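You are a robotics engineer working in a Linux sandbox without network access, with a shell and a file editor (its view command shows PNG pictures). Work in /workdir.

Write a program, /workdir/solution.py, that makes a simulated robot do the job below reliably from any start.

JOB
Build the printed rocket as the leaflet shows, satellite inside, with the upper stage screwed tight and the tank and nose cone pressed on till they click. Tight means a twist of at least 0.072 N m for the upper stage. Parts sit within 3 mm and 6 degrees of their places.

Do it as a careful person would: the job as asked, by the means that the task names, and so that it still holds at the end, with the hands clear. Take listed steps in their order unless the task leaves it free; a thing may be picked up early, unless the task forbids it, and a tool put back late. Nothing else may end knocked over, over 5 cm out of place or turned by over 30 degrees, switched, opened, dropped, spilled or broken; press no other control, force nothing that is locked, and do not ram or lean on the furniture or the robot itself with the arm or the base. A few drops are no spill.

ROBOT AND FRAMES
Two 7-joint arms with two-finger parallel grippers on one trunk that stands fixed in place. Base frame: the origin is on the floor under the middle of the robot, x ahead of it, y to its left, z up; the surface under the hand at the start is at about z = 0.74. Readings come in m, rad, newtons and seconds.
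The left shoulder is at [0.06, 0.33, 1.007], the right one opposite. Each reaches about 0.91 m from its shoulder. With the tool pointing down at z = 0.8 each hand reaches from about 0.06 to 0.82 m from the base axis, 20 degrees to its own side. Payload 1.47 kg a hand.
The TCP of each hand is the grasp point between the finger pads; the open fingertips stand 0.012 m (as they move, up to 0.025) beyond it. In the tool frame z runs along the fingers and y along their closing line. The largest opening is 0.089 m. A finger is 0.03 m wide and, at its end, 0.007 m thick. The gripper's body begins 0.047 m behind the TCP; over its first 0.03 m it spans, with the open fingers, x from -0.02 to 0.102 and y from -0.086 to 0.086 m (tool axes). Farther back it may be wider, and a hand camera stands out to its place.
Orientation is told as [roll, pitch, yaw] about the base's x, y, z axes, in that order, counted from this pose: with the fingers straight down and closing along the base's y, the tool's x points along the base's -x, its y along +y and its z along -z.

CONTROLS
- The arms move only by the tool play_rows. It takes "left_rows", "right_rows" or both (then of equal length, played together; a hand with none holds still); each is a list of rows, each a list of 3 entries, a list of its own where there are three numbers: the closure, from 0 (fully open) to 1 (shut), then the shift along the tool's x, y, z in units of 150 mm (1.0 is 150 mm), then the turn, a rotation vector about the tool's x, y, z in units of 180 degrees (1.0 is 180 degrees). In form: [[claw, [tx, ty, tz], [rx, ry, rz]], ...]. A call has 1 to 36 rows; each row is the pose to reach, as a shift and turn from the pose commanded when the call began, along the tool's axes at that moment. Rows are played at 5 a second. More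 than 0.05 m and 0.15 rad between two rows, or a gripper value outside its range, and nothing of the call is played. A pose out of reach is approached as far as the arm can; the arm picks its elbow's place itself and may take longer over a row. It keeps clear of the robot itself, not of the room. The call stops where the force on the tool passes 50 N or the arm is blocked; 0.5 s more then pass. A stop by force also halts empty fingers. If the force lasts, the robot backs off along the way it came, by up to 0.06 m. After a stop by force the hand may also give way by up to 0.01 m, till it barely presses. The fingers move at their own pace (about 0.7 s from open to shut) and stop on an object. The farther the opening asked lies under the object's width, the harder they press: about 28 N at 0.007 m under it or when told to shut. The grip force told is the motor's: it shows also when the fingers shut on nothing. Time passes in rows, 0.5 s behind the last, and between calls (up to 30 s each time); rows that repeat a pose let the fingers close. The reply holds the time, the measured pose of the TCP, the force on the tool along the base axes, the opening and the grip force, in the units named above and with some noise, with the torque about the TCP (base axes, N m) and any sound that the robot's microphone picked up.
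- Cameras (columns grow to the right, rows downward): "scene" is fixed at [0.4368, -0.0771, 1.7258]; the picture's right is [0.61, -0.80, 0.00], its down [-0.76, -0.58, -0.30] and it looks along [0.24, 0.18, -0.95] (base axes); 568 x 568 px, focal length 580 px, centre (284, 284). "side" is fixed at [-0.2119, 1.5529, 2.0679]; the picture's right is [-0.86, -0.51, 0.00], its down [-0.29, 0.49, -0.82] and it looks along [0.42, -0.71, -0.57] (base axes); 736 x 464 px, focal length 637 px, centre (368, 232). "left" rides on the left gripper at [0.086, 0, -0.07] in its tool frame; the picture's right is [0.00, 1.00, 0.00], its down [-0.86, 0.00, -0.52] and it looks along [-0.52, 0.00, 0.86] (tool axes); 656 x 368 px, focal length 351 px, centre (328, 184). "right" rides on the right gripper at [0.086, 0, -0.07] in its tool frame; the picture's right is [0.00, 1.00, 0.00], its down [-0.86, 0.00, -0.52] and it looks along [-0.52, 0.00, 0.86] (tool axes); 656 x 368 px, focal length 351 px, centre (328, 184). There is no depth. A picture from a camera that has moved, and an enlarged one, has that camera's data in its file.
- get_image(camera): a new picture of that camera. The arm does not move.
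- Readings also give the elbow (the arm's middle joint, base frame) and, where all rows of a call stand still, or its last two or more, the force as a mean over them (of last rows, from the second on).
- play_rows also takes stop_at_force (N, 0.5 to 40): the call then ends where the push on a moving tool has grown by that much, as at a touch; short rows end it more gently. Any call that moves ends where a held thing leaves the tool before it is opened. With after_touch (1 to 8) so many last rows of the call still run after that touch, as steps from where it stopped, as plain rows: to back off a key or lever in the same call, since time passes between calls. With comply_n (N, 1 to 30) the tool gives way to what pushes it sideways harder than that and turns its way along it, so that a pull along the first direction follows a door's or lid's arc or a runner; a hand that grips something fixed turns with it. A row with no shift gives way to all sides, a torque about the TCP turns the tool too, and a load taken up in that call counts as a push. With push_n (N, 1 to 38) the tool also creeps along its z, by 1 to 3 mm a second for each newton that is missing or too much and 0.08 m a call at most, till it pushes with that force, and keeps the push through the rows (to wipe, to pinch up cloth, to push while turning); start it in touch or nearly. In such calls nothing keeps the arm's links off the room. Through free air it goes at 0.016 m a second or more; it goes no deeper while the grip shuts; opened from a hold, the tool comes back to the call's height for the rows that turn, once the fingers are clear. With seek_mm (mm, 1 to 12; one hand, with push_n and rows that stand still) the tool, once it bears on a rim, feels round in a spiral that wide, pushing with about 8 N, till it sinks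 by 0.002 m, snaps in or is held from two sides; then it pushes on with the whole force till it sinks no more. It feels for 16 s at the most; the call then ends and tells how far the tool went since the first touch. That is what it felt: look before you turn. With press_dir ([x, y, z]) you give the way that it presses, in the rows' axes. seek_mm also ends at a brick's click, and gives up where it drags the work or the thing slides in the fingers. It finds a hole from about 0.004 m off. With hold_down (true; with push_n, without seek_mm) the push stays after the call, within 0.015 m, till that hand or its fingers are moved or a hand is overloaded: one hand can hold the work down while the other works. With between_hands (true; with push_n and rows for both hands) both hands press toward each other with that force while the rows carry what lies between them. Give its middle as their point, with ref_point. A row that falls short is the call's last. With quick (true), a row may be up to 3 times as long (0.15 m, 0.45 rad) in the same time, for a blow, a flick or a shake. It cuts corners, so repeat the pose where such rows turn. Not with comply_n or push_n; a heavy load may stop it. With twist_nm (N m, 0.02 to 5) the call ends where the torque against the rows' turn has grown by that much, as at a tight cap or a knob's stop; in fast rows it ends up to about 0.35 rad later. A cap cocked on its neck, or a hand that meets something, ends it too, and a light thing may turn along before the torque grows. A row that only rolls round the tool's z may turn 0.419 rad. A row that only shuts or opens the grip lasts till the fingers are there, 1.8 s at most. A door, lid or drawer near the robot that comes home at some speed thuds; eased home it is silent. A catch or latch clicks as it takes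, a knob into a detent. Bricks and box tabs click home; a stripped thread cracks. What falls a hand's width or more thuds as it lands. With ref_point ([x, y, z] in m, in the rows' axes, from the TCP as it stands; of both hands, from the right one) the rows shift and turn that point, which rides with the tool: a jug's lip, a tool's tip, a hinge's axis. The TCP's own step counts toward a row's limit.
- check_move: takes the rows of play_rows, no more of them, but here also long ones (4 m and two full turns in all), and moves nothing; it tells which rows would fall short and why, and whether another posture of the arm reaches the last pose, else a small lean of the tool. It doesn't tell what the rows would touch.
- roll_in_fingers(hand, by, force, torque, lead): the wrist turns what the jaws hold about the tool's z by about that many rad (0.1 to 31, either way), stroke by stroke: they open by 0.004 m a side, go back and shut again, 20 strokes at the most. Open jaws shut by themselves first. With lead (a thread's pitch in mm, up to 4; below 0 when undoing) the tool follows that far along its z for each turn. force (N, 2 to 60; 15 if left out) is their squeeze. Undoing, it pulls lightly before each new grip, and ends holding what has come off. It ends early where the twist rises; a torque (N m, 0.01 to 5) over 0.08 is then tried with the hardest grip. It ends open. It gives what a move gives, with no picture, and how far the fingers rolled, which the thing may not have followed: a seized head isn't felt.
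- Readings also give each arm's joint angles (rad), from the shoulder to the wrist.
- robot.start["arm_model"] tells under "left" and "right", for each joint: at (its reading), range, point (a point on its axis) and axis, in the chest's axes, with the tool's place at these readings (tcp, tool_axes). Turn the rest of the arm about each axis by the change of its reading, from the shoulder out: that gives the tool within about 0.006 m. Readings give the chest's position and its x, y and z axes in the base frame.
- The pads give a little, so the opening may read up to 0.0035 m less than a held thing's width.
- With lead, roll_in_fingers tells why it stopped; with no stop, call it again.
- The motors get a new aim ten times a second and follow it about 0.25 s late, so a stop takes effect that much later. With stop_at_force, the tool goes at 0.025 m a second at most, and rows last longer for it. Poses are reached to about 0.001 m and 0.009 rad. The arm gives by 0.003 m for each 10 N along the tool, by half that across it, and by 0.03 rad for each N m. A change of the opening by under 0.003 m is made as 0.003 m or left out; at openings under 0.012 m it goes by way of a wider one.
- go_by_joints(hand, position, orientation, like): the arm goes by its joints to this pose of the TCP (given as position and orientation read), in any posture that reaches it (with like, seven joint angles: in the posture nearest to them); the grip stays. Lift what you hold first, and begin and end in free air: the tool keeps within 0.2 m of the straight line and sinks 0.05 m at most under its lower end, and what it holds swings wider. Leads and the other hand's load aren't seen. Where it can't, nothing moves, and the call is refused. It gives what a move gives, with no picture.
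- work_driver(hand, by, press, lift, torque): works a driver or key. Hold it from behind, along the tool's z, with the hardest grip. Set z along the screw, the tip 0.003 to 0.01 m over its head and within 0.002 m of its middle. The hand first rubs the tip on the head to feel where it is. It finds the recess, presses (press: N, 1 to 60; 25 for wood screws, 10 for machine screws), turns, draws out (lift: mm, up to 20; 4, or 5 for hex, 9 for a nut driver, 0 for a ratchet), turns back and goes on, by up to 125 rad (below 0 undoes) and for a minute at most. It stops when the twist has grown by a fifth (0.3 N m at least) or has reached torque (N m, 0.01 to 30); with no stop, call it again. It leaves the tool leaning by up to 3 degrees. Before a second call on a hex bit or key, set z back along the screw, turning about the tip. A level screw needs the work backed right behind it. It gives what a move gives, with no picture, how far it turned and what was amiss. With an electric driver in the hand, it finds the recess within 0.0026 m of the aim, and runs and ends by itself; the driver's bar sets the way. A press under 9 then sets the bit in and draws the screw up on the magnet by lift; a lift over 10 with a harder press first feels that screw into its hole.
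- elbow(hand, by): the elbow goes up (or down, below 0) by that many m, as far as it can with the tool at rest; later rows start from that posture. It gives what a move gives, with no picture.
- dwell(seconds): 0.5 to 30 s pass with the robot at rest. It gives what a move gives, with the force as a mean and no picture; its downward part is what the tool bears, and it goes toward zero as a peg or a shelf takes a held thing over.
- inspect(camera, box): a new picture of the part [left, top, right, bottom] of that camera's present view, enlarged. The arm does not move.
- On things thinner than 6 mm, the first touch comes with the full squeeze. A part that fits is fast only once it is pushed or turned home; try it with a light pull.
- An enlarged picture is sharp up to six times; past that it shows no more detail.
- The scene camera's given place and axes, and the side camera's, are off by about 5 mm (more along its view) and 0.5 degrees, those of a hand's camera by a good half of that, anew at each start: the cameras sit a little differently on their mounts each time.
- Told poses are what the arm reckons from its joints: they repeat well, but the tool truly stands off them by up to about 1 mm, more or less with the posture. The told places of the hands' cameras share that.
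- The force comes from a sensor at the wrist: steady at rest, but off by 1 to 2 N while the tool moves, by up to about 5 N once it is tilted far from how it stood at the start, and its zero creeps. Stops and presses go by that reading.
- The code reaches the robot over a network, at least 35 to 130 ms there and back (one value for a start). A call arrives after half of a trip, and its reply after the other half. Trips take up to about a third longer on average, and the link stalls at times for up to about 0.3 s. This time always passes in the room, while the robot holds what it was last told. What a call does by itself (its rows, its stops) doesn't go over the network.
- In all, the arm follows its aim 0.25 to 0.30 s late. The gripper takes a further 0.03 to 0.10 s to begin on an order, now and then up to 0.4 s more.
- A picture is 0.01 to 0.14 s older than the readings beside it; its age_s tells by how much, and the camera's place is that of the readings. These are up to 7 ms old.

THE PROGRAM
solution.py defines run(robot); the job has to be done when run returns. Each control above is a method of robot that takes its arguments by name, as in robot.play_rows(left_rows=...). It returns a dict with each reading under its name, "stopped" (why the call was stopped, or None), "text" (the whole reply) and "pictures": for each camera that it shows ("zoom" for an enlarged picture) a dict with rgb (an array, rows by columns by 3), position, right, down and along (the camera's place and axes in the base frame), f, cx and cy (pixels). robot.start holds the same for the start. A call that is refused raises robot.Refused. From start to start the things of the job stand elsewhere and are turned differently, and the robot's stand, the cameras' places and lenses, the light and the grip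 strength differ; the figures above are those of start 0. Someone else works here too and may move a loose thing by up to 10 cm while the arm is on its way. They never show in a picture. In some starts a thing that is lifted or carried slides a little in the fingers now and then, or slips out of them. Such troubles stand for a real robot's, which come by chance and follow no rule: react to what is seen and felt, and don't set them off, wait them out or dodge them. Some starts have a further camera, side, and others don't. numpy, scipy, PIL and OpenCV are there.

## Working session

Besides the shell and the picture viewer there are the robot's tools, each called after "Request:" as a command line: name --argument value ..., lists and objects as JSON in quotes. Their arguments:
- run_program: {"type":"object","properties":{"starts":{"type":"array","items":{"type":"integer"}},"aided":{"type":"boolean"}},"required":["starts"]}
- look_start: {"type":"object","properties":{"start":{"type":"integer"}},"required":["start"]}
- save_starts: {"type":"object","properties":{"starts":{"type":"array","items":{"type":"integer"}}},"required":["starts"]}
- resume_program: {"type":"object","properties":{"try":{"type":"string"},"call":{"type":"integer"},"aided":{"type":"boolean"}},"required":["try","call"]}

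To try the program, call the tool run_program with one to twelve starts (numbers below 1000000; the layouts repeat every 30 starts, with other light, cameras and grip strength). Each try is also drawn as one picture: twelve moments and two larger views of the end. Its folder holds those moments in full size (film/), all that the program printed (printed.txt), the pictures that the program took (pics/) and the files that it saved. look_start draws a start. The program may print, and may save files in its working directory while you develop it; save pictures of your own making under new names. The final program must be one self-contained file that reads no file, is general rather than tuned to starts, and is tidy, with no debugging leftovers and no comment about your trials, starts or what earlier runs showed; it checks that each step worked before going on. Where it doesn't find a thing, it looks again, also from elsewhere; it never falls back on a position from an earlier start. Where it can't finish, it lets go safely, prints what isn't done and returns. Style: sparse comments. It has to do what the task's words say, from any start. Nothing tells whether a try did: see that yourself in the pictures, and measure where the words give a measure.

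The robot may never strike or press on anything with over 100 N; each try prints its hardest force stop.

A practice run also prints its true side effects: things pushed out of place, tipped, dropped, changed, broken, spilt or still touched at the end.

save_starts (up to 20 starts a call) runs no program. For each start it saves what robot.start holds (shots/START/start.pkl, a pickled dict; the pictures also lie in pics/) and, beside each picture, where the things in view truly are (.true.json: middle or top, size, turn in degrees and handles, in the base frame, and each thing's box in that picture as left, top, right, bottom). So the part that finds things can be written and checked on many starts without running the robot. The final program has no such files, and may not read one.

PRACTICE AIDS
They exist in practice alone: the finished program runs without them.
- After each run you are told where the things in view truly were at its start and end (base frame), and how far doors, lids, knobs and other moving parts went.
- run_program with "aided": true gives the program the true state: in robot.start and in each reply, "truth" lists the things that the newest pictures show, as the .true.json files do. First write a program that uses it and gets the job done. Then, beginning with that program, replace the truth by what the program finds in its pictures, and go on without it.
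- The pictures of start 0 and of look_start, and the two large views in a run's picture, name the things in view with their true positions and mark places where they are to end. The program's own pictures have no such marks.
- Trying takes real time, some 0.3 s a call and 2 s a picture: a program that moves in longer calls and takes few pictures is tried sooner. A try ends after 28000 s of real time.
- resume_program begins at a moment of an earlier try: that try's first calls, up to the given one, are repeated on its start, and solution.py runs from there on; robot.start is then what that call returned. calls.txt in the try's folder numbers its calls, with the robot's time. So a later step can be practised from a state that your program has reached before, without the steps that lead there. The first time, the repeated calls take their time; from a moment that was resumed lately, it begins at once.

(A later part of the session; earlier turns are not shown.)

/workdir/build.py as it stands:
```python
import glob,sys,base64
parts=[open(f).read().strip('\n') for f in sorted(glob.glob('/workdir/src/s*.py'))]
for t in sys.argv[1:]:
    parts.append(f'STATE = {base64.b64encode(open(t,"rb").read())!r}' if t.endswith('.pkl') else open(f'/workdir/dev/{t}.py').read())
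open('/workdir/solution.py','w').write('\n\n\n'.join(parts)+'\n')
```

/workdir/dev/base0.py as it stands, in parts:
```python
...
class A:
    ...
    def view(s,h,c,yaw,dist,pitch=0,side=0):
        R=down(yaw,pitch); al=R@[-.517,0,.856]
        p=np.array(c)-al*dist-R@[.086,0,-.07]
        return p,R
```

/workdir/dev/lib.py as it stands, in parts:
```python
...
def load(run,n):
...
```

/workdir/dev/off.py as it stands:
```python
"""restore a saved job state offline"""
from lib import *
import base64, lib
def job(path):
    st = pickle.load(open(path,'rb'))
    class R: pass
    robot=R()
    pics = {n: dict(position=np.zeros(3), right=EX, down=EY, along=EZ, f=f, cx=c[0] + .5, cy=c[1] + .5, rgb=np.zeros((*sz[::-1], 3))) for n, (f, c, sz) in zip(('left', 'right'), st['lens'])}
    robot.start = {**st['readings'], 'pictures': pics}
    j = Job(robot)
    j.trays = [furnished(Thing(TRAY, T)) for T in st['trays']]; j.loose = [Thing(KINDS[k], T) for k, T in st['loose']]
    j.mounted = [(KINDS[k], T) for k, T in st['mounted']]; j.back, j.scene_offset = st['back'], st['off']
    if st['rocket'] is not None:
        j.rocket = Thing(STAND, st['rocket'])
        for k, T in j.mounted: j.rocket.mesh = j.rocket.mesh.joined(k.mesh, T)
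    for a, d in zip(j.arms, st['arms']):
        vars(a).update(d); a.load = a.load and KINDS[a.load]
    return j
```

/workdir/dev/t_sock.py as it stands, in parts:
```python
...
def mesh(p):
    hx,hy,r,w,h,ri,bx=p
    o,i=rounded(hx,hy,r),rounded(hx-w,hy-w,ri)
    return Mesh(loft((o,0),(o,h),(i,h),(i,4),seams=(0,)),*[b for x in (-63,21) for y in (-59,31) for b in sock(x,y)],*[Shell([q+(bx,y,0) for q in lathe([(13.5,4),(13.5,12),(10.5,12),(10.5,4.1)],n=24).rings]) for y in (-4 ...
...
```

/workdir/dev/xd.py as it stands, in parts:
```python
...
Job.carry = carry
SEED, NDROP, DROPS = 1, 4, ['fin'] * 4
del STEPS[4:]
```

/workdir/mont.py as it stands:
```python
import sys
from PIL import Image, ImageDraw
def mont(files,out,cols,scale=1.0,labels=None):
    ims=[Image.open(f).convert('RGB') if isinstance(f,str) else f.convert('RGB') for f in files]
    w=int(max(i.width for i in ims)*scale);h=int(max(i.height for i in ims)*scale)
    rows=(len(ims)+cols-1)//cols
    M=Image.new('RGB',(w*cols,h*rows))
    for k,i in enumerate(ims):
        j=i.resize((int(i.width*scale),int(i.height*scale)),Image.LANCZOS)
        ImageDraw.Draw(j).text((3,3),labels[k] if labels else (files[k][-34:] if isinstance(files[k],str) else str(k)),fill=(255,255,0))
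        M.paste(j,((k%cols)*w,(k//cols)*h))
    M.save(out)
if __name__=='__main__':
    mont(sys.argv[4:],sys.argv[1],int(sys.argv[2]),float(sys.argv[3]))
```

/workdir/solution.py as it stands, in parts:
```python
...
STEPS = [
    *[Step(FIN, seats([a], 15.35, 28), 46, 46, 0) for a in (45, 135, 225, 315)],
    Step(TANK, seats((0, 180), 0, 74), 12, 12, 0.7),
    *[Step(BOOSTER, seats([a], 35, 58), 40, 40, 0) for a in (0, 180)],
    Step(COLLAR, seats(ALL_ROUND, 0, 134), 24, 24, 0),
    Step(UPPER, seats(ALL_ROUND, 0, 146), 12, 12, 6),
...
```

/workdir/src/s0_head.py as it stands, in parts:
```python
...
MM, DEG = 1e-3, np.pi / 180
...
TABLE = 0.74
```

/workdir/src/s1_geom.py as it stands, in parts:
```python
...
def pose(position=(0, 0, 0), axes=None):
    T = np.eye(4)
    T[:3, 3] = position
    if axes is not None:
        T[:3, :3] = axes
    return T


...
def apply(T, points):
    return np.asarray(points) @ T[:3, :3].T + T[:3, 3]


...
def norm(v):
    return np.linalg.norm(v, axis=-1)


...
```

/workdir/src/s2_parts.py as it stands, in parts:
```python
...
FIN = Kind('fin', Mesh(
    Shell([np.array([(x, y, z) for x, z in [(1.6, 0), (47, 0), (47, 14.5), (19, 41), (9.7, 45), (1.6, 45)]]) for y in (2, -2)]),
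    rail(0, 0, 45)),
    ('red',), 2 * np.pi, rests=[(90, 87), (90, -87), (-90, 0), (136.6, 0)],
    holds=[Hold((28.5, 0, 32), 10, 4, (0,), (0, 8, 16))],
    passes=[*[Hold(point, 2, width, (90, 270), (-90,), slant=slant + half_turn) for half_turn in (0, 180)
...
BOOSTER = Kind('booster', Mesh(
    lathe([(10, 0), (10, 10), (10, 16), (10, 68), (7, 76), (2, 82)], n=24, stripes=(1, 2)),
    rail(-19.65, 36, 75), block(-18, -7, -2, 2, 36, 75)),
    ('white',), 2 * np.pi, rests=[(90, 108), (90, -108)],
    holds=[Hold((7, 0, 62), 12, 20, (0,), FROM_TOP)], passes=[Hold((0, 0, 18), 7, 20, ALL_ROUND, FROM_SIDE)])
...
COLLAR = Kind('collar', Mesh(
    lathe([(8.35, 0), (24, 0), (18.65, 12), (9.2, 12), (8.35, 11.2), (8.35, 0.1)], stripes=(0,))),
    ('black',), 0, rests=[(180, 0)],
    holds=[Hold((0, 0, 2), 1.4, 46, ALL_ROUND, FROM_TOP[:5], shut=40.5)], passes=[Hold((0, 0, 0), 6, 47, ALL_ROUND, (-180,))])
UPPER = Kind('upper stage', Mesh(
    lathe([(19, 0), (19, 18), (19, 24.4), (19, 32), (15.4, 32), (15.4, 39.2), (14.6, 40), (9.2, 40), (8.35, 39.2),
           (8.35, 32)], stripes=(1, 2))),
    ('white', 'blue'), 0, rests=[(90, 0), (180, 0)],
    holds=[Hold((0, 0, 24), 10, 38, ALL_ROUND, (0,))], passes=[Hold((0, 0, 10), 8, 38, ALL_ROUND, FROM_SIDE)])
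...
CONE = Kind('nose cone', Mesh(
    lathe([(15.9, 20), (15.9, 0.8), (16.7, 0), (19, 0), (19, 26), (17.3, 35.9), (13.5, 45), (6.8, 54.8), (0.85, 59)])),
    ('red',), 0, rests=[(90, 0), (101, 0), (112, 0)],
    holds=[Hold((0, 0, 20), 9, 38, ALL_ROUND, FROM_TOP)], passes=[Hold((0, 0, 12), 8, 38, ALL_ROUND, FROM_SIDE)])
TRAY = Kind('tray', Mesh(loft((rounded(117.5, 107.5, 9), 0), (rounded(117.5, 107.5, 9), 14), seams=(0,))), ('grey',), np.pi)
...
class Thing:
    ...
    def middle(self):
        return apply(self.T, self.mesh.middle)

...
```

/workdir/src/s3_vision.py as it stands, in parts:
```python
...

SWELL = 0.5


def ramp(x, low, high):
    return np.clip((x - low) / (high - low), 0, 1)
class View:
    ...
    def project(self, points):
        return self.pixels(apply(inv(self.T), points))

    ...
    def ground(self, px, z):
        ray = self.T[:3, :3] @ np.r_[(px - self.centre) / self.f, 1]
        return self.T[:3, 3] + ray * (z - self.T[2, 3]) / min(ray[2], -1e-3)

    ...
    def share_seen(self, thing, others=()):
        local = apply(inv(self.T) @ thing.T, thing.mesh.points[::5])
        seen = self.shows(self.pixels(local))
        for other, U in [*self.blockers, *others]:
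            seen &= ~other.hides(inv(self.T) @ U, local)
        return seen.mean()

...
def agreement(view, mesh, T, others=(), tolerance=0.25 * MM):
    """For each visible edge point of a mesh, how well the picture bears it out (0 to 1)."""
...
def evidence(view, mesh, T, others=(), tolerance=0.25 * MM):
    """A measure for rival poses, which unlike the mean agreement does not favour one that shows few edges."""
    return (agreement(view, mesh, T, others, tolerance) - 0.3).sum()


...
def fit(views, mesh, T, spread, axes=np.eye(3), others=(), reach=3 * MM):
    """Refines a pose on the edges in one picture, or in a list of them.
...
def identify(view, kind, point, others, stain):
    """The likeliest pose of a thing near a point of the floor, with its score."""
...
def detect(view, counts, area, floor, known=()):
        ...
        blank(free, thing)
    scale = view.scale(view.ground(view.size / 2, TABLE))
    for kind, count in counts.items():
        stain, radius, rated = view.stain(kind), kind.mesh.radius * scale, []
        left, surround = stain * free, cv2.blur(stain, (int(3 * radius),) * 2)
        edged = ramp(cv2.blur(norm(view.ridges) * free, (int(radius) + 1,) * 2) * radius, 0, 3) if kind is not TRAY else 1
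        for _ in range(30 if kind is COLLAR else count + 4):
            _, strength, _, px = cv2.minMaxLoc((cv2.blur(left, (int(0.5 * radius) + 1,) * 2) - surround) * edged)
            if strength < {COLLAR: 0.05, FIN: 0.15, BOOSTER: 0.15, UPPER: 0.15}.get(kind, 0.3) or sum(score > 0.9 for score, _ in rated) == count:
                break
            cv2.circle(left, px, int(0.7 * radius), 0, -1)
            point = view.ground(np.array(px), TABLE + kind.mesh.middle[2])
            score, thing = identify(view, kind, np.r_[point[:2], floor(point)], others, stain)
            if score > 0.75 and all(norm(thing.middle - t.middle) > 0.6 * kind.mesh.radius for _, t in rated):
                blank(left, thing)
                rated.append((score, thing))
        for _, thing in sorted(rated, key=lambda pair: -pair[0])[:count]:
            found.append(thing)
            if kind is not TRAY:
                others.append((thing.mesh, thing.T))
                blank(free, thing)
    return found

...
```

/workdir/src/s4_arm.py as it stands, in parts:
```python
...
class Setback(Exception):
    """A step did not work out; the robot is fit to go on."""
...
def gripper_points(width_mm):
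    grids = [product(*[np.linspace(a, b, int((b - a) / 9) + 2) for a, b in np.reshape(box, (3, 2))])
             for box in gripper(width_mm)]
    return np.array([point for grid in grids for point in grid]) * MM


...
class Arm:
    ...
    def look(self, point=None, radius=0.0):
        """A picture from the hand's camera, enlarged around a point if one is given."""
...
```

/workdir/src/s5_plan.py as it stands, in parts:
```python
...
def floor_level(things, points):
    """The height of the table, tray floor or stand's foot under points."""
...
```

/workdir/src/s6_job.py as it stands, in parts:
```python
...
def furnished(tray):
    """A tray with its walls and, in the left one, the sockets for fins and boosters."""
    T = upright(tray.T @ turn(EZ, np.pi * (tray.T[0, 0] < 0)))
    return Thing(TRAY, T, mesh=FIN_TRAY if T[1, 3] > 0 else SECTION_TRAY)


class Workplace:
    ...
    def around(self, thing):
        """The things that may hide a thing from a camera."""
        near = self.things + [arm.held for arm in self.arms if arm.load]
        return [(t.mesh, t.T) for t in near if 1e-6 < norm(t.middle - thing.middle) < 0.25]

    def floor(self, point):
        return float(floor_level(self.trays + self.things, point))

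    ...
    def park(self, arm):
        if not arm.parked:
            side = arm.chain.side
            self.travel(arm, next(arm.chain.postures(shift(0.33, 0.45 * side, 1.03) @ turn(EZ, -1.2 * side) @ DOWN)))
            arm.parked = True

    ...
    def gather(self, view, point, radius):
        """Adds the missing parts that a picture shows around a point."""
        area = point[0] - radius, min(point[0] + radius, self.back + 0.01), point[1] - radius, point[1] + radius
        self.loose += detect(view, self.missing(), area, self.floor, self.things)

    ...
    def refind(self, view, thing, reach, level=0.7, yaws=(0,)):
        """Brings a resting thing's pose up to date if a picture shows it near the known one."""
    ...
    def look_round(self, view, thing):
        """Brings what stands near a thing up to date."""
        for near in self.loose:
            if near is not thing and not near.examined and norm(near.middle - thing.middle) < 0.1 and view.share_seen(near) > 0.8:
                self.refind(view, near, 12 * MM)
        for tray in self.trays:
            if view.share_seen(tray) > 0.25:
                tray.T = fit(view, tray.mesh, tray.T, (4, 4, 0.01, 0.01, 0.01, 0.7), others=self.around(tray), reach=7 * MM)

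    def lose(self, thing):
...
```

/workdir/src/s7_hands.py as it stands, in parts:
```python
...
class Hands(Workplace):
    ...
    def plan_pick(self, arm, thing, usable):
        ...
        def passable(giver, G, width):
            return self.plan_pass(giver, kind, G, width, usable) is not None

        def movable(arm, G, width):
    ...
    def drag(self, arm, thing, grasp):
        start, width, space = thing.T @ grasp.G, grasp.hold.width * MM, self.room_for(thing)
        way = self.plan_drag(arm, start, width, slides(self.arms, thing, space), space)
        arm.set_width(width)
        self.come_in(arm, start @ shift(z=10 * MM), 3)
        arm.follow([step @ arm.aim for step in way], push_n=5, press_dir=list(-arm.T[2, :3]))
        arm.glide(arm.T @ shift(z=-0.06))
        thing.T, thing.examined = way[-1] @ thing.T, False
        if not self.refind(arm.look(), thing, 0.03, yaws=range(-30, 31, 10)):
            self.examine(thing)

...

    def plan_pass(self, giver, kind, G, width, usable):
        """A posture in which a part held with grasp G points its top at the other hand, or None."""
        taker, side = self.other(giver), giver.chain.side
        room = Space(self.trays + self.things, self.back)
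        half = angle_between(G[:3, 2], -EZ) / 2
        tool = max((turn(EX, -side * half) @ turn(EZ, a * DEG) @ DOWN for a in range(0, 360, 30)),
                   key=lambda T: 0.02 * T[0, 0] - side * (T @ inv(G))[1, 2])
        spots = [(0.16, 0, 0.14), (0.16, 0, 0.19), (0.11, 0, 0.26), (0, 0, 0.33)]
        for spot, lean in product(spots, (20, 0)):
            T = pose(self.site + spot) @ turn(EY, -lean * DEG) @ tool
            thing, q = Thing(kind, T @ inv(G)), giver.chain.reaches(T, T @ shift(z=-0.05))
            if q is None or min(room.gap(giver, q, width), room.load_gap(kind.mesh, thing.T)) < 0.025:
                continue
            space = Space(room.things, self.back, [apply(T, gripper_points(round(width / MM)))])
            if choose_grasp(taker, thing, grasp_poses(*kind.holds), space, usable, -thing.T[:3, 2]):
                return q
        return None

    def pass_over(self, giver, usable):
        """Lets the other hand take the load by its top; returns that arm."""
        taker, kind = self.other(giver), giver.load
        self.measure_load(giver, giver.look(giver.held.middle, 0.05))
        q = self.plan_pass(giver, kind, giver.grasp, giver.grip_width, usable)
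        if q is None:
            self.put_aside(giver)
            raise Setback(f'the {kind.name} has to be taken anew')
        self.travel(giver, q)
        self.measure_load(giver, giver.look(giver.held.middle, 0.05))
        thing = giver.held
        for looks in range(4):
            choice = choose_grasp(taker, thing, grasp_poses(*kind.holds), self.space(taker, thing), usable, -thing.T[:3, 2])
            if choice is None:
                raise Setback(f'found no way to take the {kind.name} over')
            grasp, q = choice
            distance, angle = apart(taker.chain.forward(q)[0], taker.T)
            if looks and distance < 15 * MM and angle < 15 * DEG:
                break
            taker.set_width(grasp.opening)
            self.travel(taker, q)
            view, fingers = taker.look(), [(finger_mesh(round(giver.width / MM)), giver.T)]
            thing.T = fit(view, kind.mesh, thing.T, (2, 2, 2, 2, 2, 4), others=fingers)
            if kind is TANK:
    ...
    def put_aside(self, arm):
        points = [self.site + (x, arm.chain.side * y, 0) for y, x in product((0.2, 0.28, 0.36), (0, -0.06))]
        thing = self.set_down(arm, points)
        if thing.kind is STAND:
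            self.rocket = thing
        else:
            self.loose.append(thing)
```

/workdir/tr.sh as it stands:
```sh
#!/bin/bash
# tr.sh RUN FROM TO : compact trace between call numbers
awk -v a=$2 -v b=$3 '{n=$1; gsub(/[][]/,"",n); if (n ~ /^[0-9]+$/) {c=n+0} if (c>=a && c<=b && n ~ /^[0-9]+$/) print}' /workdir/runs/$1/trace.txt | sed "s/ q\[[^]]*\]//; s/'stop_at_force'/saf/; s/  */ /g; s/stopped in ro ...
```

```bash
cd /workdir && ./tr.sh 030_start28 130 180 150; ./tr.sh 030_start28 250 258 150;  ./tr.sh 030_start21 144 150 150
```

```text
 131 324.5 l play [572.5 172.7 858. ][-0.2 -0.1 90. ] w59.6 F[0.2 0.2 0.1] 
 132 327.0 l go_b [558.2 201.2 819.7][ -4.1 17. 174.7] w59.6 F[0.1 0.6 0.8] 
 134 328.4 l play [558.1 201.2 819.8][ -4.2 17. 174.7] w59.6 F[0.1 0.5 0.8] 
 135 331.0 l go_b [586.4 205.2 811.7][ -4.2 16.4 -95.7] w59.6 F[0. 0.9 0.6] 
 137 332.5 l play [586.7 205. 811.7][ -4.4 16.4 -95.7] w59.6 F[0. 0.6 0.8] 
 138 333.4 l play [586.1 217. 812.5][ 2.2 14.7 -101.6] w59.6 F[0.1 0. 0.7] 
[139] grip fin [549.1 224.7 758.4][-98.7 86.7 76.5] G [23.5 21.1 4. ][-90. 90. 0.] 61
 140 336.7 l play {saf: 5} [576.3 218. 773.5][-13.5 -3.2 -99. ] w59.6 F[0. 0.5 0.8] 
 141 338.4 l play [576.7 218.6 774.8][-13.4 -3.1 -98.6] w0.0 F[-0.1 0.4 3.4] 
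 142 339.6 l play [576.5 218. 774.4][-13.2 -3.1 -98.6] w61.2 F[-0.1 0.6 2.9] 
 143 340.6 l play [585.9 218.8 812.8][-13.2 -3.1 -98.6] w60.8 F[0.1 0.5 0.7] 
 144 343.0 l go_b [ 329.7 450. 1030.1][ 0.1 0. -69. ] w60.8 F[0.2 0.1 0.4] 
 148 362.0 l play [ 330.2 449.9 1030. ][ 0. 0. -68.6] w52.0 F[0.2 0.1 0.3] 
 149 365.4 l go_b [695.8 159. 814.9][ 6.7 9.3 -172. ] w52.0 F[ 0.1 -0.1 -0.4] 
[150] refind fin 0.75 moved [-3.36 1.83 -1.62] 11.1 [701.1 130.9 748.5][97.7 88.6 88.1]
 151 375.8 l play [696.3 157.4 815.1][ 6.6 9.3 -172. ] w14.0 F[-0.1 0.1 -0.4] 
 152 377.1 l go_b [674.5 150.9 817.6][ 0.1 -0.1 -172.4] w14.0 F[0. 0.4 0. ] 
[153] refind fin 0.86 moved [-0.95 -0.2 -1.19] 0.7 [700.2 130.8 747.1][97.7 88.6 88.8]
 154 386.8 l play [674.5 150.3 817.7][ 0.1 -0.1 -172.4] w0.0 F[0.1 0.1 0.1] 
 155 390.8 l play {saf: 3} [673.7 149.7 773.7][ 0.1 -0.1 -172.4] w0.0 F[0.1 0. 0.8] STOP 17 
 156 391.9 l play {'push_n': 5, 'press_dir': [np.float64(0.0019999986666669333), np.float64(-0.0019999946666709335), np.float64(0.9999960000053335)]} 
 157 392.9 l play [674.9 159. 830.1][ 0.2 0.1 -172.4] w0.0 F[0.1 0.2 0. ] 
[158] refind fin 0.77 moved [ 0.61 -1.71 0.49] 0.5 [700.8 139. 747.5][97.7 88.2 88.5]
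 159 395.3 l play [674.6 159.1 830. ][ 0.2 0.1 -172.4] w52.0 F[-0.1 0.3 0.1] 
 160 396.4 l play [702.5 160.4 810.1][ -1.9 1.6 -172.4] w52.0 F[0.1 0.3 0.7] 
[161] refind fin 0.73 moved [ 0.15 0.12 -0.45] 0.6 [700.8 139. 747.3][97.4 88.3 87.9]
[161] grip fin [700.8 139. 747.3][97.4 88.3 87.9] G [-6. 21.3 22.5][-90. 90. -90.] 52
 162 400.2 l play {saf: 5} [702.7 161.4 768.9][ -2. 2.3 -172.4] w52.0 F[0.3 0.6 0.4] 
 163 401.8 l play [702.4 160.9 769.3][ -2. 2.3 -172.4] w45.2 F[0. 0.6 0.2] 
 164 403.2 l play {saf: 8} [703. 160.8 788.8][ -2. 2.3 -172.4] w45.2 F[-0.2 0.6 -0.1] 
[165] load fin 0.88 slid [-0.82 0.03 -0.4 ] [-1.25 -0.28 -0.44]
 166 407.7 l go_b [645.5 40.1 835.3][ 95.4 28.6 169. ] w45.2 F[ 0.2 -0.5 -0.5] 
 167 410.0 l go_b [601.8 -0.3 879.8][ 108.3 48.8 -117. ] w45.2 F[ 0.1 -1.3 -1.2] 
[168] load fin 0.72 slid [ 0.75 -0.47 1.1 ] [0.12 0.5 0.16]
 169 413.8 r play [ 329.8 -449.9 1029.7][-0.1 -0.2 68.7] w17.6 F[0.1 0.2 0.1] 
 170 416.2 r go_b [630.7 -61.8 921.2][-98.3 46. 110. ] w17.6 F[-0.4 -0.3 0.6] 
[171] grip fin [617.3 -1.9 853.1][-110.3 45.9 120.8] G [30.5 0. 46.4][180. -8. 180.] 18
 172 417.6 r play [630.1 -58.3 925. ][-100.3 42.4 113.5] w17.6 F[-0.1 0. 0.2] 
 173 419.9 r play {saf: 5} [634. -31.3 896.9][-100.2 42.4 113.5] w17.6 F[-0.4 -0.1 0.2] 
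 174 420.9 r play [634.3 -31.6 897. ][-100. 42.8 113.3] w4.4 F[ 0.3 -0.3 0.5] 
 175 422.1 l play [601.8 0.1 880.3][ 108.3 48.9 -117.1] w57.2 F[ 0. -1.5 -1.1] 
 176 423.3 l play [589.5 35.9 912.7][ 108.5 48.8 -117.2] w57.6 F[ 0.1 -1.5 -1.2] 
 177 425.7 l go_b [ 329.5 449.9 1029.8][ 0.1 -0.2 -68.8] w57.2 F[ 0.1 0.8 -0.1] 
 178 427.5 r go_b [554.7 19.2 886.4][-67.7 28. 108.8] w0.0 F[ 0.2 -0.9 0.5] stopped the held thing left the tool; the commanded pose is now the measur
 179 430.0 r go_b [ 329.8 -450.4 1030.2][-0.2 -0.1 68.6] w0.0 F[0.3 0.2 0.3] 
[250] refind fin 0.80 moved [-1.07 0.22 -1.84] 0.5 [666.6 -15.2 743.3][83.7 88.1 87.6]
[250] grip fin [666.6 -15.2 743.3][83.7 88.1 87.6] G [-6. 21.3 22.5][-90. 90. -90.] 59
 251 589.7 l play {saf: 5} [673.7 6. 766.1][ -1.8 2.4 173.4] w58.8 F[-0.1 1.1 0.3] 
 252 591.5 l play [673.7 6. 766. ][ -1.8 2.4 173.4] w45.2 F[-0.1 0.8 0.3] 
 253 592.9 l play {saf: 8} [673.8 6.3 785.8][ -1.8 2.4 173.4] w45.2 F[0. 0.6 0. ] 
[254] load fin 0.82 slid [-0.38 0.42 -0.44] [-0.96 -0.33 -0.46]
 255 597.4 l go_b [623.2 -41.4 838.6][ 87.9 29.9 167.7] w45.2 F[ 0.1 -0.5 -0.5] 
 256 599.7 l go_b [601.5 0. 879.9][ 108.7 48.9 -117.1] w45.2 F[-0.1 -1.2 -1.4] 
[257] load fin 0.69 slid [ 0.35 -0.71 0.6 ] [ 0.09 0.37 -0.03]
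 258 603.1 r play [ 329.5 -450. 1029.7][-0. -0.1 68.8] w18.8 F[0.2 0.2 0.4] 
 144 348.9 l play {saf: 5} [691.2 152. 788.7][-0.2 -0.1 82.3] w10.9 F[-0.2 -0.4 -0.2] 
 145 350.0 l play [691.2 151.9 788.7][-0.2 -0.1 82.3] w4.0 F[-0.1 -0.4 0. ] 
 146 351.4 l play {saf: 8} [691.8 151.7 809.6][-0.2 -0.1 82.3] w4.0 F[-0.5 -0.2 -0.4] 
[147] load fin 0.76 slid [ 0.09 0.77 -0.07] [ 0.08 -0.31 -0.6 ]
 148 356.1 l go_b [637.9 30. 847.5][93.6 29.6 72.2] w4.0 F[-0.2 -0.5 -0.6] 
 149 358.5 l go_b [601.6 -0.7 880. ][109.3 48.3 152.2] w4.0 F[-0.4 -0.2 -0.6] 
[150] load fin 0.62 slid [ 1.66 -0.78 -2.2 ] [ 0.55 -0.42 0.72]
```

```bash
cd /workdir && python3 - <<'E'
import re
def sub(f,a,b):
    s=open(f).read(); assert s.count(a)==1,(f,a,s.count(a)); open(f,'w').write(s.replace(a,b))
sub('src/s3_vision.py','''            if strength < {COLLAR: 0.05, FIN: 0.15, BOOSTER: 0.15, UPPER: 0.15}.get(kind, 0.3) or sum(score > 0.9 for score, _ in rated) == count:
                break
            cv2.circle(left, px, int(0.7 * radius), 0, -1)
            point = view.ground(np.array(px), TABLE + kind.mesh.middle[2])
            score, thing = identify(view, kind, np.r_[point[:2], floor(point)], others, stain)
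            if score > 0.75 and all(norm(thing.middle - t.middle) > 0.6 * kind.mesh.radius for _, t in rated):
''','''            if strength < FAINTEST.get(kind, 0.3) or sum(score > 0.9 for score, _ in rated) == count:
                break
            cv2.circle(left, px, int(0.7 * radius), 0, -1)
            point = view.ground(np.array(px), TABLE + kind.mesh.middle[2])
            point[2] = floor(point)
            score, thing = identify(view, kind, point, others, stain)
            if (score > 0.75 and all(norm(thing.middle - t.middle) > 0.6 * kind.mesh.radius for _, t in rated)
                    and not (LOOKALIKE.get(kind) in counts and identify(view, LOOKALIKE[kind], point, others, stain)[0] > score)):
''')
sub('src/s3_vision.py','''SWELL = 0.5
''','''SWELL = 0.5
FAINTEST = {COLLAR: 0.05, FIN: 0.15, BOOSTER: 0.15, UPPER: 0.15}
LOOKALIKE = {CONE: FIN, UPPER: BOOSTER}
''')
E
cat dev/t_det.py; for r in 030_start2 030_start23 030_start7; do grep -B3 "nose cone 0" runs/$r/trace.txt | grep -v "^    [0-9]" | cut -c1-200 | head -0; grep "nos0" runs/$r/log.txt | cut -c1-100; done
```

```text
# re-run detection on the saved scene zooms of runs and compare with the truth of the layout
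from off import *
import json,re
NAMES={'rocket fin':FIN,'rocket booster':BOOSTER,'rocket collar':COLLAR,'model satellite':SATELLITE,'fuel tank':TANK,'upper stage':UPPER,'nose cone':CONE}
def truth(s):
    out={}
    for f in glob.glob(f'../shots/{s%30}/pics/*.true.json'):
        for t in json.load(open(f))['things']:
            if t['name'] in NAMES: out[t['name'],tuple(t['centre'])]=t
    return list(out.values())
for d in sorted(sum([glob.glob(f'../runs/{p}') for p in sys.argv[1:]],[])):
    run=d.split('/')[-1]; tr=truth(int(run.split('start')[1])); j=job(sorted(glob.glob(d+'/s*.pkl'))[0])
    ns=[int(n) for n in re.findall(r'\[(\d+) \d+s\] detect',open(d+'/log.txt').read())]
    ns=[n for n in ns[2:] if n<ns[0]+3]; j.loose=[]; j.back=.85; j.rocket=None; out=[]
    for n in ns:
        v=load(run,n); j.rocket=next((t for t in v.things if t.kind is STAND),None); j.trays=[t for t in v.things if t.kind is TRAY]
        p=min((t.middle for t in j.trays),key=lambda p:norm(v.project(p)-v.size/2)); j.gather(v,p,.14)
    for x in j.loose:
        t=min((t for t in tr if NAMES[t['name']] is x.kind),key=lambda t:norm(x.middle-t['centre']))
        e=norm(x.middle-t['centre'])*1e3
        if e>25 or abs(x.tilt/DEG-t['tilt'])>6 or (x.kind is BOOSTER and abs(wrap(bearing(x.T[:3,0])-t['yaw']*DEG))>8*DEG): out.append(f"{x.kind.name} e{e:.0f} tilt {x.tilt/DEG:.0f}/{t['tilt']} yaw {bearing(x.T[:3,0])/DEG:.0f}")
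    print(run,len(j.loose),{k.name:v for k,v in j.missing().items()},out,flush=True)
[5 11s] detect 3.2s tan0.85 nos0.88 sat0.82 upp0.68 col0.74
[33 77s] detect 3.3s tan0.85 nos0.89 sat0.82 upp0.68 col0.74
[67 157s] detect 4.9s tan0.84 nos0.87 sat0.82 upp0.68 col0.75
[95 233s] detect 5.0s tan0.84 nos0.87 sat0.82 upp0.68 col0.75
[123 310s] detect 18.0s nos0.59 fin0.85 boo0.77 boo0.72
[258 656s] detect 11.8s nos0.58 boo0.75 boo0.75
[310 790s] detect 4.1s tan0.85 nos0.88 sat0.81 upp0.67 col0.75
[5 4s] detect 3.6s tan0.89 nos0.61 sat0.83 upp0.66 col0.78
[47 99s] detect 5.9s tan0.89 nos0.61 sat0.83 upp0.66 col0.78
[72 176s] detect 19.5s nos0.53 fin0.70 fin0.66 boo0.76
[110 298s] detect 9.1s nos0.53 boo0.76 boo0.77
[166 441s] detect 8.3s nos0.53 boo0.76 boo0.77
[5 7s] detect 3.1s tan0.80 nos0.63 sat0.83 upp0.67 col0.67
[46 97s] detect 13.9s nos0.66 fin0.78 fin0.76 fin0.73 boo0.75 boo0.75
[88 196s] detect 18.7s nos0.65 fin0.70 fin0.76 fin0.51 boo0.75 boo0.71
[126 312s] detect 18.8s nos0.59 fin0.83 boo0.76 boo0.72
[157 407s] detect 8.7s nos0.66 boo0.73 boo0.73
```

```bash
cd /workdir/dev && cat > t_riv.py <<'E'
from off import *
import lib, time
_id=identify
def ident(view,kind,*a):
    r=_id(view,kind,*a)
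    if kind in (CONE,FIN,UPPER,BOOSTER): print('   ',kind.name,f'{r[0]:.2f}',r[1] and f'{r[1].quality:.2f} {np.round(r[1].middle*1e3)}',end=';')
    return r
lib.identify=ident
for run,n in [('030_start2',123),('030_start2',258),('030_start23',72),('030_start23',110),('030_start23',166),('030_start7',46),('030_start7',88),('030_start7',126),('030_start7',157),('030_start23',5),('030_start7',5),('030_start10',4)]:
    v=load(run,n); j=job(sorted(glob.glob(f'../runs/{run}/s*.pkl'))[0]); j.loose=[]; j.trays=[furnished(t) for t in v.things if t.kind is TRAY]
    p=min((t.middle for t in j.trays),key=lambda p:norm(v.project(p)-v.size/2)); t=time.time(); j.gather(v,p,.14)
    print('\n=>',run,n,[f'{x.kind.name} {x.quality:.2f}' for x in j.loose],f'{time.time()-t:.1f}')
E
python3 t_riv.py
```

```text
    nose cone 0.55 0.34 [589. 124. 759.];    nose cone 0.76 0.59 [635. 217. 763.];    fin 1.13 0.89 [618. 208. 747.];    nose cone 0.76 0.59 [635. 217. 763.];    fin 1.13 0.89 [618. 208. 747.];    fin 1.09 0.85 [585. 125. 743.];    fin 1.10 0.86 [618. 208. 747.];    upper stage 0.00 None;    upper stage 0.43 0.35 [707. 314. 764.];    booster 1.08 0.77 [701. 222. 785.];    booster 0.97 0.72 [701. 311. 784.];
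=> 030_start2 123 ['fin 0.86', 'fin 0.85', 'booster 0.77', 'booster 0.72'] 16.9
    nose cone 0.75 0.58 [635. 216. 763.];    fin 1.10 0.86 [618. 208. 747.];    nose cone 0.75 0.58 [635. 216. 763.];    fin 1.12 0.88 [618. 208. 747.];    fin 1.12 0.88 [618. 208. 747.];    upper stage 0.00 None;    upper stage 0.42 0.34 [707. 314. 763.];    booster 1.06 0.75 [701. 222. 785.];    booster 1.00 0.75 [701. 312. 784.];
=> 030_start2 258 ['fin 0.88', 'booster 0.75', 'booster 0.75'] 12.6
    nose cone 0.77 0.53 [772. 183. 763.];    fin 1.05 0.81 [772. 191. 748.];    nose cone 0.36 0.34 [740. 346. 762.];    nose cone 0.77 0.53 [772. 183. 763.];    fin 1.05 0.81 [772. 191. 748.];    nose cone 0.60 0.58 [655. 346. 762.];    nose cone 0.39 0.35 [636. 315. 763.];    fin 1.04 0.70 [747. 316. 766.];    fin 1.05 0.81 [772. 191. 748.];    fin 1.00 0.66 [663. 316. 765.];    upper stage 0.00 None;    upper stage 0.00 None;    upper stage 0.00 None;    upper stage 0.00 None;    booster 0.96 0.76 [799. 320. 785.];    booster 0.59 0.41 [810. 229. 785.];    booster 0.00 None;
=> 030_start23 72 ['fin 0.81', 'fin 0.70', 'fin 0.66', 'booster 0.76'] 22.0
    nose cone 0.77 0.53 [773. 183. 763.];    fin 1.05 0.81 [772. 191. 748.];    nose cone 0.93 0.69 [772. 183. 763.];    fin 1.05 0.81 [772. 191. 748.];    fin 1.05 0.81 [772. 191. 748.];    upper stage 0.42 0.34 [811. 231. 765.];    upper stage 0.00 None;    upper stage 0.42 0.35 [811. 232. 765.];    upper stage 0.00 None;    booster 0.97 0.77 [800. 320. 785.];    booster 0.97 0.76 [800. 231. 785.];
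=> 030_start23 110 ['fin 0.81', 'booster 0.76', 'booster 0.77'] 15.7
    nose cone 0.77 0.53 [773. 183. 763.];    fin 1.05 0.81 [772. 191. 748.];    nose cone 0.94 0.70 [772. 183. 763.];    fin 1.05 0.81 [772. 191. 748.];    fin 1.05 0.81 [772. 191. 748.];    upper stage 0.41 0.34 [811. 232. 765.];    upper stage 0.00 None;    upper stage 0.00 None;    upper stage 0.00 None;    booster 0.96 0.77 [800. 320. 785.];    booster 0.97 0.76 [800. 231. 785.];
=> 030_start23 166 ['fin 0.81', 'booster 0.76', 'booster 0.77'] 14.7
    nose cone 0.89 0.66 [607. 269. 763.];    fin 1.10 0.86 [609. 262. 747.];    nose cone 0.29 0.23 [680. 230. 762.];    nose cone 0.53 0.50 [678. 316. 762.];    nose cone 0.89 0.66 [607. 269. 763.];    fin 1.10 0.86 [609. 262. 747.];    nose cone 0.70 0.59 [594. 260. 763.];    fin 1.10 0.86 [609. 262. 747.];    fin 1.12 0.78 [705. 223. 766.];    fin 1.07 0.73 [704. 313. 766.];    fin 1.10 0.76 [620. 323. 766.];    upper stage 0.00 None;    upper stage 0.00 None;    upper stage 0.00 None;    upper stage 0.00 None;    booster 1.07 0.75 [756. 318. 785.];    booster 1.09 0.75 [758. 228. 784.];
=> 030_start7 46 ['fin 0.78', 'fin 0.86', 'fin 0.76', 'fin 0.73', 'booster 0.75', 'booster 0.75'] 21.6
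    nose cone 0.81 0.65 [613. 255. 763.];    fin 1.09 0.85 [610. 263. 746.];    nose cone 0.78 0.62 [596. 217. 763.];    fin 1.00 0.76 [586. 219. 746.];    nose cone 0.79 0.66 [596. 222. 763.];    fin 0.91 0.67 [586. 219. 746.];    nose cone 0.78 0.62 [596. 217. 763.];    fin 1.00 0.76 [610. 262. 746.];    nose cone 0.53 0.47 [679. 321. 762.];    fin 1.00 0.76 [610. 262. 746.];    fin 1.00 0.76 [586. 219. 746.];    fin 1.04 0.70 [704. 313. 766.];    upper stage 0.00 None;    upper stage 0.00 None;    booster 1.09 0.75 [759. 228. 785.];    booster 1.03 0.71 [757. 318. 785.];
=> 030_start7 88 ['fin 0.70', 'fin 0.76', 'fin 0.76', 'booster 0.75', 'booster 0.71'] 25.0
    nose cone 0.75 0.59 [596. 218. 762.];    fin 1.02 0.78 [587. 219. 746.];    nose cone 0.74 0.60 [596. 240. 763.];    nose cone 0.79 0.66 [596. 222. 763.];    fin 1.02 0.78 [587. 219. 746.];    nose cone 0.82 0.66 [613. 255. 763.];    fin 1.01 0.77 [610. 262. 747.];    fin 1.07 0.83 [610. 263. 747.];    fin 1.02 0.78 [587. 219. 746.];    upper stage 0.00 None;    upper stage 0.00 None;    booster 1.10 0.76 [759. 228. 785.];    booster 1.04 0.72 [757. 318. 785.];
=> 030_start7 126 ['fin 0.83', 'fin 0.78', 'booster 0.76', 'booster 0.72'] 22.7
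    nose cone 0.88 0.66 [584. 212. 762.];    fin 0.95 0.71 [584. 220. 746.];    fin 0.95 0.71 [584. 220. 747.];    upper stage 0.00 None;    upper stage 0.00 None;    booster 1.05 0.73 [756. 318. 785.];    booster 1.07 0.73 [758. 228. 785.];
=> 030_start7 157 ['fin 0.71', 'booster 0.73', 'booster 0.73'] 11.0
    nose cone 0.85 0.61 [ 680. -213.  759.];    fin 0.59 0.35 [ 686. -204.  748.];    upper stage 1.00 0.66 [ 695. -119.  765.];    booster 0.60 0.36 [ 690. -116.  785.];    booster 0.25 0.24 [ 823. -106.  752.];    booster 0.00 None;
=> 030_start23 5 ['tank 0.89', 'nose cone 0.61', 'satellite 0.83', 'upper stage 0.66', 'collar 0.78'] 13.9
    nose cone 0.87 0.63 [ 630. -228.  757.];    fin 0.58 0.36 [ 623. -223.  747.];    upper stage 1.01 0.67 [ 657. -149.  765.];    booster 0.62 0.33 [ 655. -142.  785.];    booster 0.00 None;    booster 0.00 None;    booster 0.00 None;    booster 0.00 None;
=> 030_start7 5 ['tank 0.80', 'nose cone 0.63', 'satellite 0.83', 'upper stage 0.67', 'collar 0.67'] 12.5
    nose cone 0.94 0.70 [ 565. -219.  762.];    fin 0.59 0.35 [ 567. -217.  748.];    upper stage 1.00 0.68 [ 581. -155.  767.];    booster 0.62 0.33 [ 578. -149.  784.];    booster 0.00 None;
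=> 030_start10 4 ['tank 0.82', 'nose cone 0.70', 'satellite 0.82', 'upper stage 0.68', 'collar 0.74'] 9.3
```

```bash
cd /workdir && python3 - <<'E'
def sub(f,a,b):
    s=open(f).read(); assert s.count(a)==1,(f,a,s.count(a)); open(f,'w').write(s.replace(a,b))
sub('src/s3_vision.py','''            if (score > 0.75 and all(norm(thing.middle - t.middle) > 0.6 * kind.mesh.radius for _, t in rated)
                    and not (LOOKALIKE.get(kind) in counts and identify(view, LOOKALIKE[kind], point, others, stain)[0] > score)):
''','''            rivals = [t for _, t in rated]
            if score > 0.75 and LOOKALIKE.get(kind) in counts:
                rival_score, rival = identify(view, LOOKALIKE[kind], point, others, stain)
                rivals += [rival] * bool(rival_score > score)
            if score > 0.75 and all(norm(thing.middle - t.middle) > 0.6 * kind.mesh.radius for t in rivals):
''')
sub('src/s7_hands.py','''            return self.plan_pass(giver, kind, G, width, usable) is not None
''','''            return self.plan_pass(giver, kind, G, width, usable, slack=1 * MM) is not None
''')
sub('src/s7_hands.py','''    def plan_pass(self, giver, kind, G, width, usable):
''','''    def plan_pass(self, giver, kind, G, width, usable, slack=0.0):
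''')
sub('src/s7_hands.py','''[apply(T, gripper_points(round(width / MM)))])
            if choose''','''[apply(T, gripper_points(round(width / MM)))], slack)
            if choose''')
sub('src/s7_hands.py','''        if q is None:
            self.put_aside(giver)
            raise Setback(f'the {kind.name} has to be taken anew')
''','''        if q is None:
            self.start_over(giver)
''')
sub('src/s7_hands.py','''                raise Setback(f'found no way to take the {kind.name} over')
''','''                self.park(taker)
                self.start_over(giver)
''')
sub('src/s7_hands.py','''    def pass_over(self, giver, usable):
''','''    def start_over(self, arm):
        kind = arm.load
        self.put_aside(arm)
        raise Setback(f'the {kind.name} has to be taken anew')

    def pass_over(self, giver, usable):
''')
sub('src/s7_hands.py','''        thing.T, thing.examined = way[-1] @ thing.T, False
        if not self.refind(arm.look(), thing, 0.03, yaws=range(-30, 31, 10)):
''','''        thing.T, thing.examined, view = way[-1] @ thing.T, False, arm.look()
        self.follow_trays(view, thing, way[::-2])
        if not self.refind(view, thing, 0.03, yaws=range(-30, 31, 10)):
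''')
sub('src/s6_job.py','''        for tray in self.trays:
            if view.share_seen(tray) > 0.25:
                tray.T = fit(view, tray.mesh, tray.T, (4, 4, 0.01, 0.01, 0.01, 0.7), others=self.around(tray), reach=7 * MM)
''','''        self.follow_trays(view, thing)

    def follow_trays(self, view, thing, shifts=()):
        """Refits the trays in view; the one under a thing may have slid along with it by one of some shifts."""
        for tray in self.trays:
            if view.share_seen(tray) > 0.25:
                others, under = self.around(tray), floor_level([tray], thing.middle) > TABLE
                poses = [fit(view, tray.mesh, step @ tray.T, (4, 4, 0.01, 0.01, 0.01, 0.7), others=others, reach=7 * MM)
                         for step in [np.eye(4), *(shifts if under else ())]]
                tray.T = max(poses, key=lambda T: evidence(view, tray.mesh, T, others, 0.5 * MM))
''')
E
cd dev && cat > t_tray.py <<'E'
from off import *
for run,s,n in [('030_start25',None,130),('030_start25',None,143),('030_start25',None,161),('030_start25',None,205),('030_start25',None,247),('030_start28',None,158),('030_start28',None,205),('030_start6',None,112),('030_start7',None,143),('030_start2',None,180)]:
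    f=[f for f in sorted(glob.glob(f'../runs/{run}/s[0-9]*.pkl')) if int(f[-7:-4])<n][-1]
    j=job(f); v=load(run,n)
    new=min([t for t in v.things if t.kind is FIN],key=lambda t:norm(t.middle[:2]-v.arm[0][:2,3])); th=min([t for t in j.loose if t.kind is FIN],key=lambda t:norm(t.middle-new.middle))
    d=new.middle-th.middle; k=max(2,int(norm(d)/.005)); way=[pose(d*i/k) for i in range(1,k+1)]
    th.T=new.T; T=[t.T for t in j.trays]
    j.follow_trays(v,th,way[::-2]); print(run,n,d*1e3,[np.round((t.T-U)[:2,3]*1e3,1) for t,U in zip(j.trays,T)],[round(agreement(v,t.mesh,t.T,j.around(t),.5*MM).mean(),2) for t in j.trays])
E
python3 t_tray.py; python3 t_mc.py 12 fin booster tank nose_cone upper_stage satellite collar
```

```text
030_start25 130 [-25. -35.   0.] [array([0., 0.]), array([-4.8, -0.6])] [np.float64(0.0), np.float64(0.5)]
030_start25 143 [-25. -15.   0.] [array([0., 0.]), array([-20.1,  -7.5])] [np.float64(0.0), np.float64(0.49)]
030_start25 161 [ 10. -30.   0.] [array([0., 0.]), array([ 0.9, -7.5])] [np.float64(0.0), np.float64(0.5)]
030_start25 205 [ 15. -25.   0.] [array([0., 0.]), array([-0.3,  0.7])] [np.float64(0.0), np.float64(0.54)]
030_start25 247 [-10.   0.   0.] [array([0., 0.]), array([ 0.2, -0.7])] [np.float64(0.0), np.float64(0.69)]
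030_start28 158 [ 0. 10.  0.] [array([0., 0.]), array([-0. , -0.2])] [np.float64(0.0), np.float64(0.59)]
030_start28 205 [10.  0.  0.] [array([0., 0.]), array([ 0.4, -0. ])] [np.float64(0.0), np.float64(0.64)]
030_start6 112 [15.  5.  0.] [array([0., 0.]), array([-0.6, -0.1])] [np.float64(0.0), np.float64(0.45)]
030_start7 143 [35. -5.  0.] [array([1.1, 0.3]), array([0., 0.])] [np.float64(0.55), np.float64(0.0)]
030_start2 180 [ -5. -15.   0.] [array([0., 0.]), array([0., 0.])] [np.float64(0.72), np.float64(0.0)]
fin 12 drags 3 12 1.8s
booster 11 drags 0 12 0.6s 3:[0.7  0.15]g12
tank 12 drags 0 12 13.9s
nose_cone 12 drags 0 12 3.7s
upper_stage 12 drags 1 12 2.8s
satellite 10 drags 2 12 2.3s 3:[0.38 0.04]g0 10:[ 0.52 -0.15]g0
collar 12 drags 1 12 4.3s
```

```bash
cd /workdir && python3 - <<'E'
s=open('dev/xd.py').read()
s=s.replace("SEED, NDROP, DROPS = 1, 4, ['fin'] * 4\ndel STEPS[4:]\n","SEED, NDROP, DROPS = 2, 4, ['tank', 'booster', 'collar', 'upper stage', 'satellite', 'nose cone', 'fin']\n")
open('dev/xd.py','w').write(s)
E
tail -3 dev/xd.py; python3 build.py tail xd; wc solution.py
```

```text
    return _carry(self, arm, places, hover)
Job.carry = carry
SEED, NDROP, DROPS = 2, 4, ['tank', 'booster', 'collar', 'upper stage', 'satellite', 'nose cone', 'fin']
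 1958 12039 98032 solution.py
```

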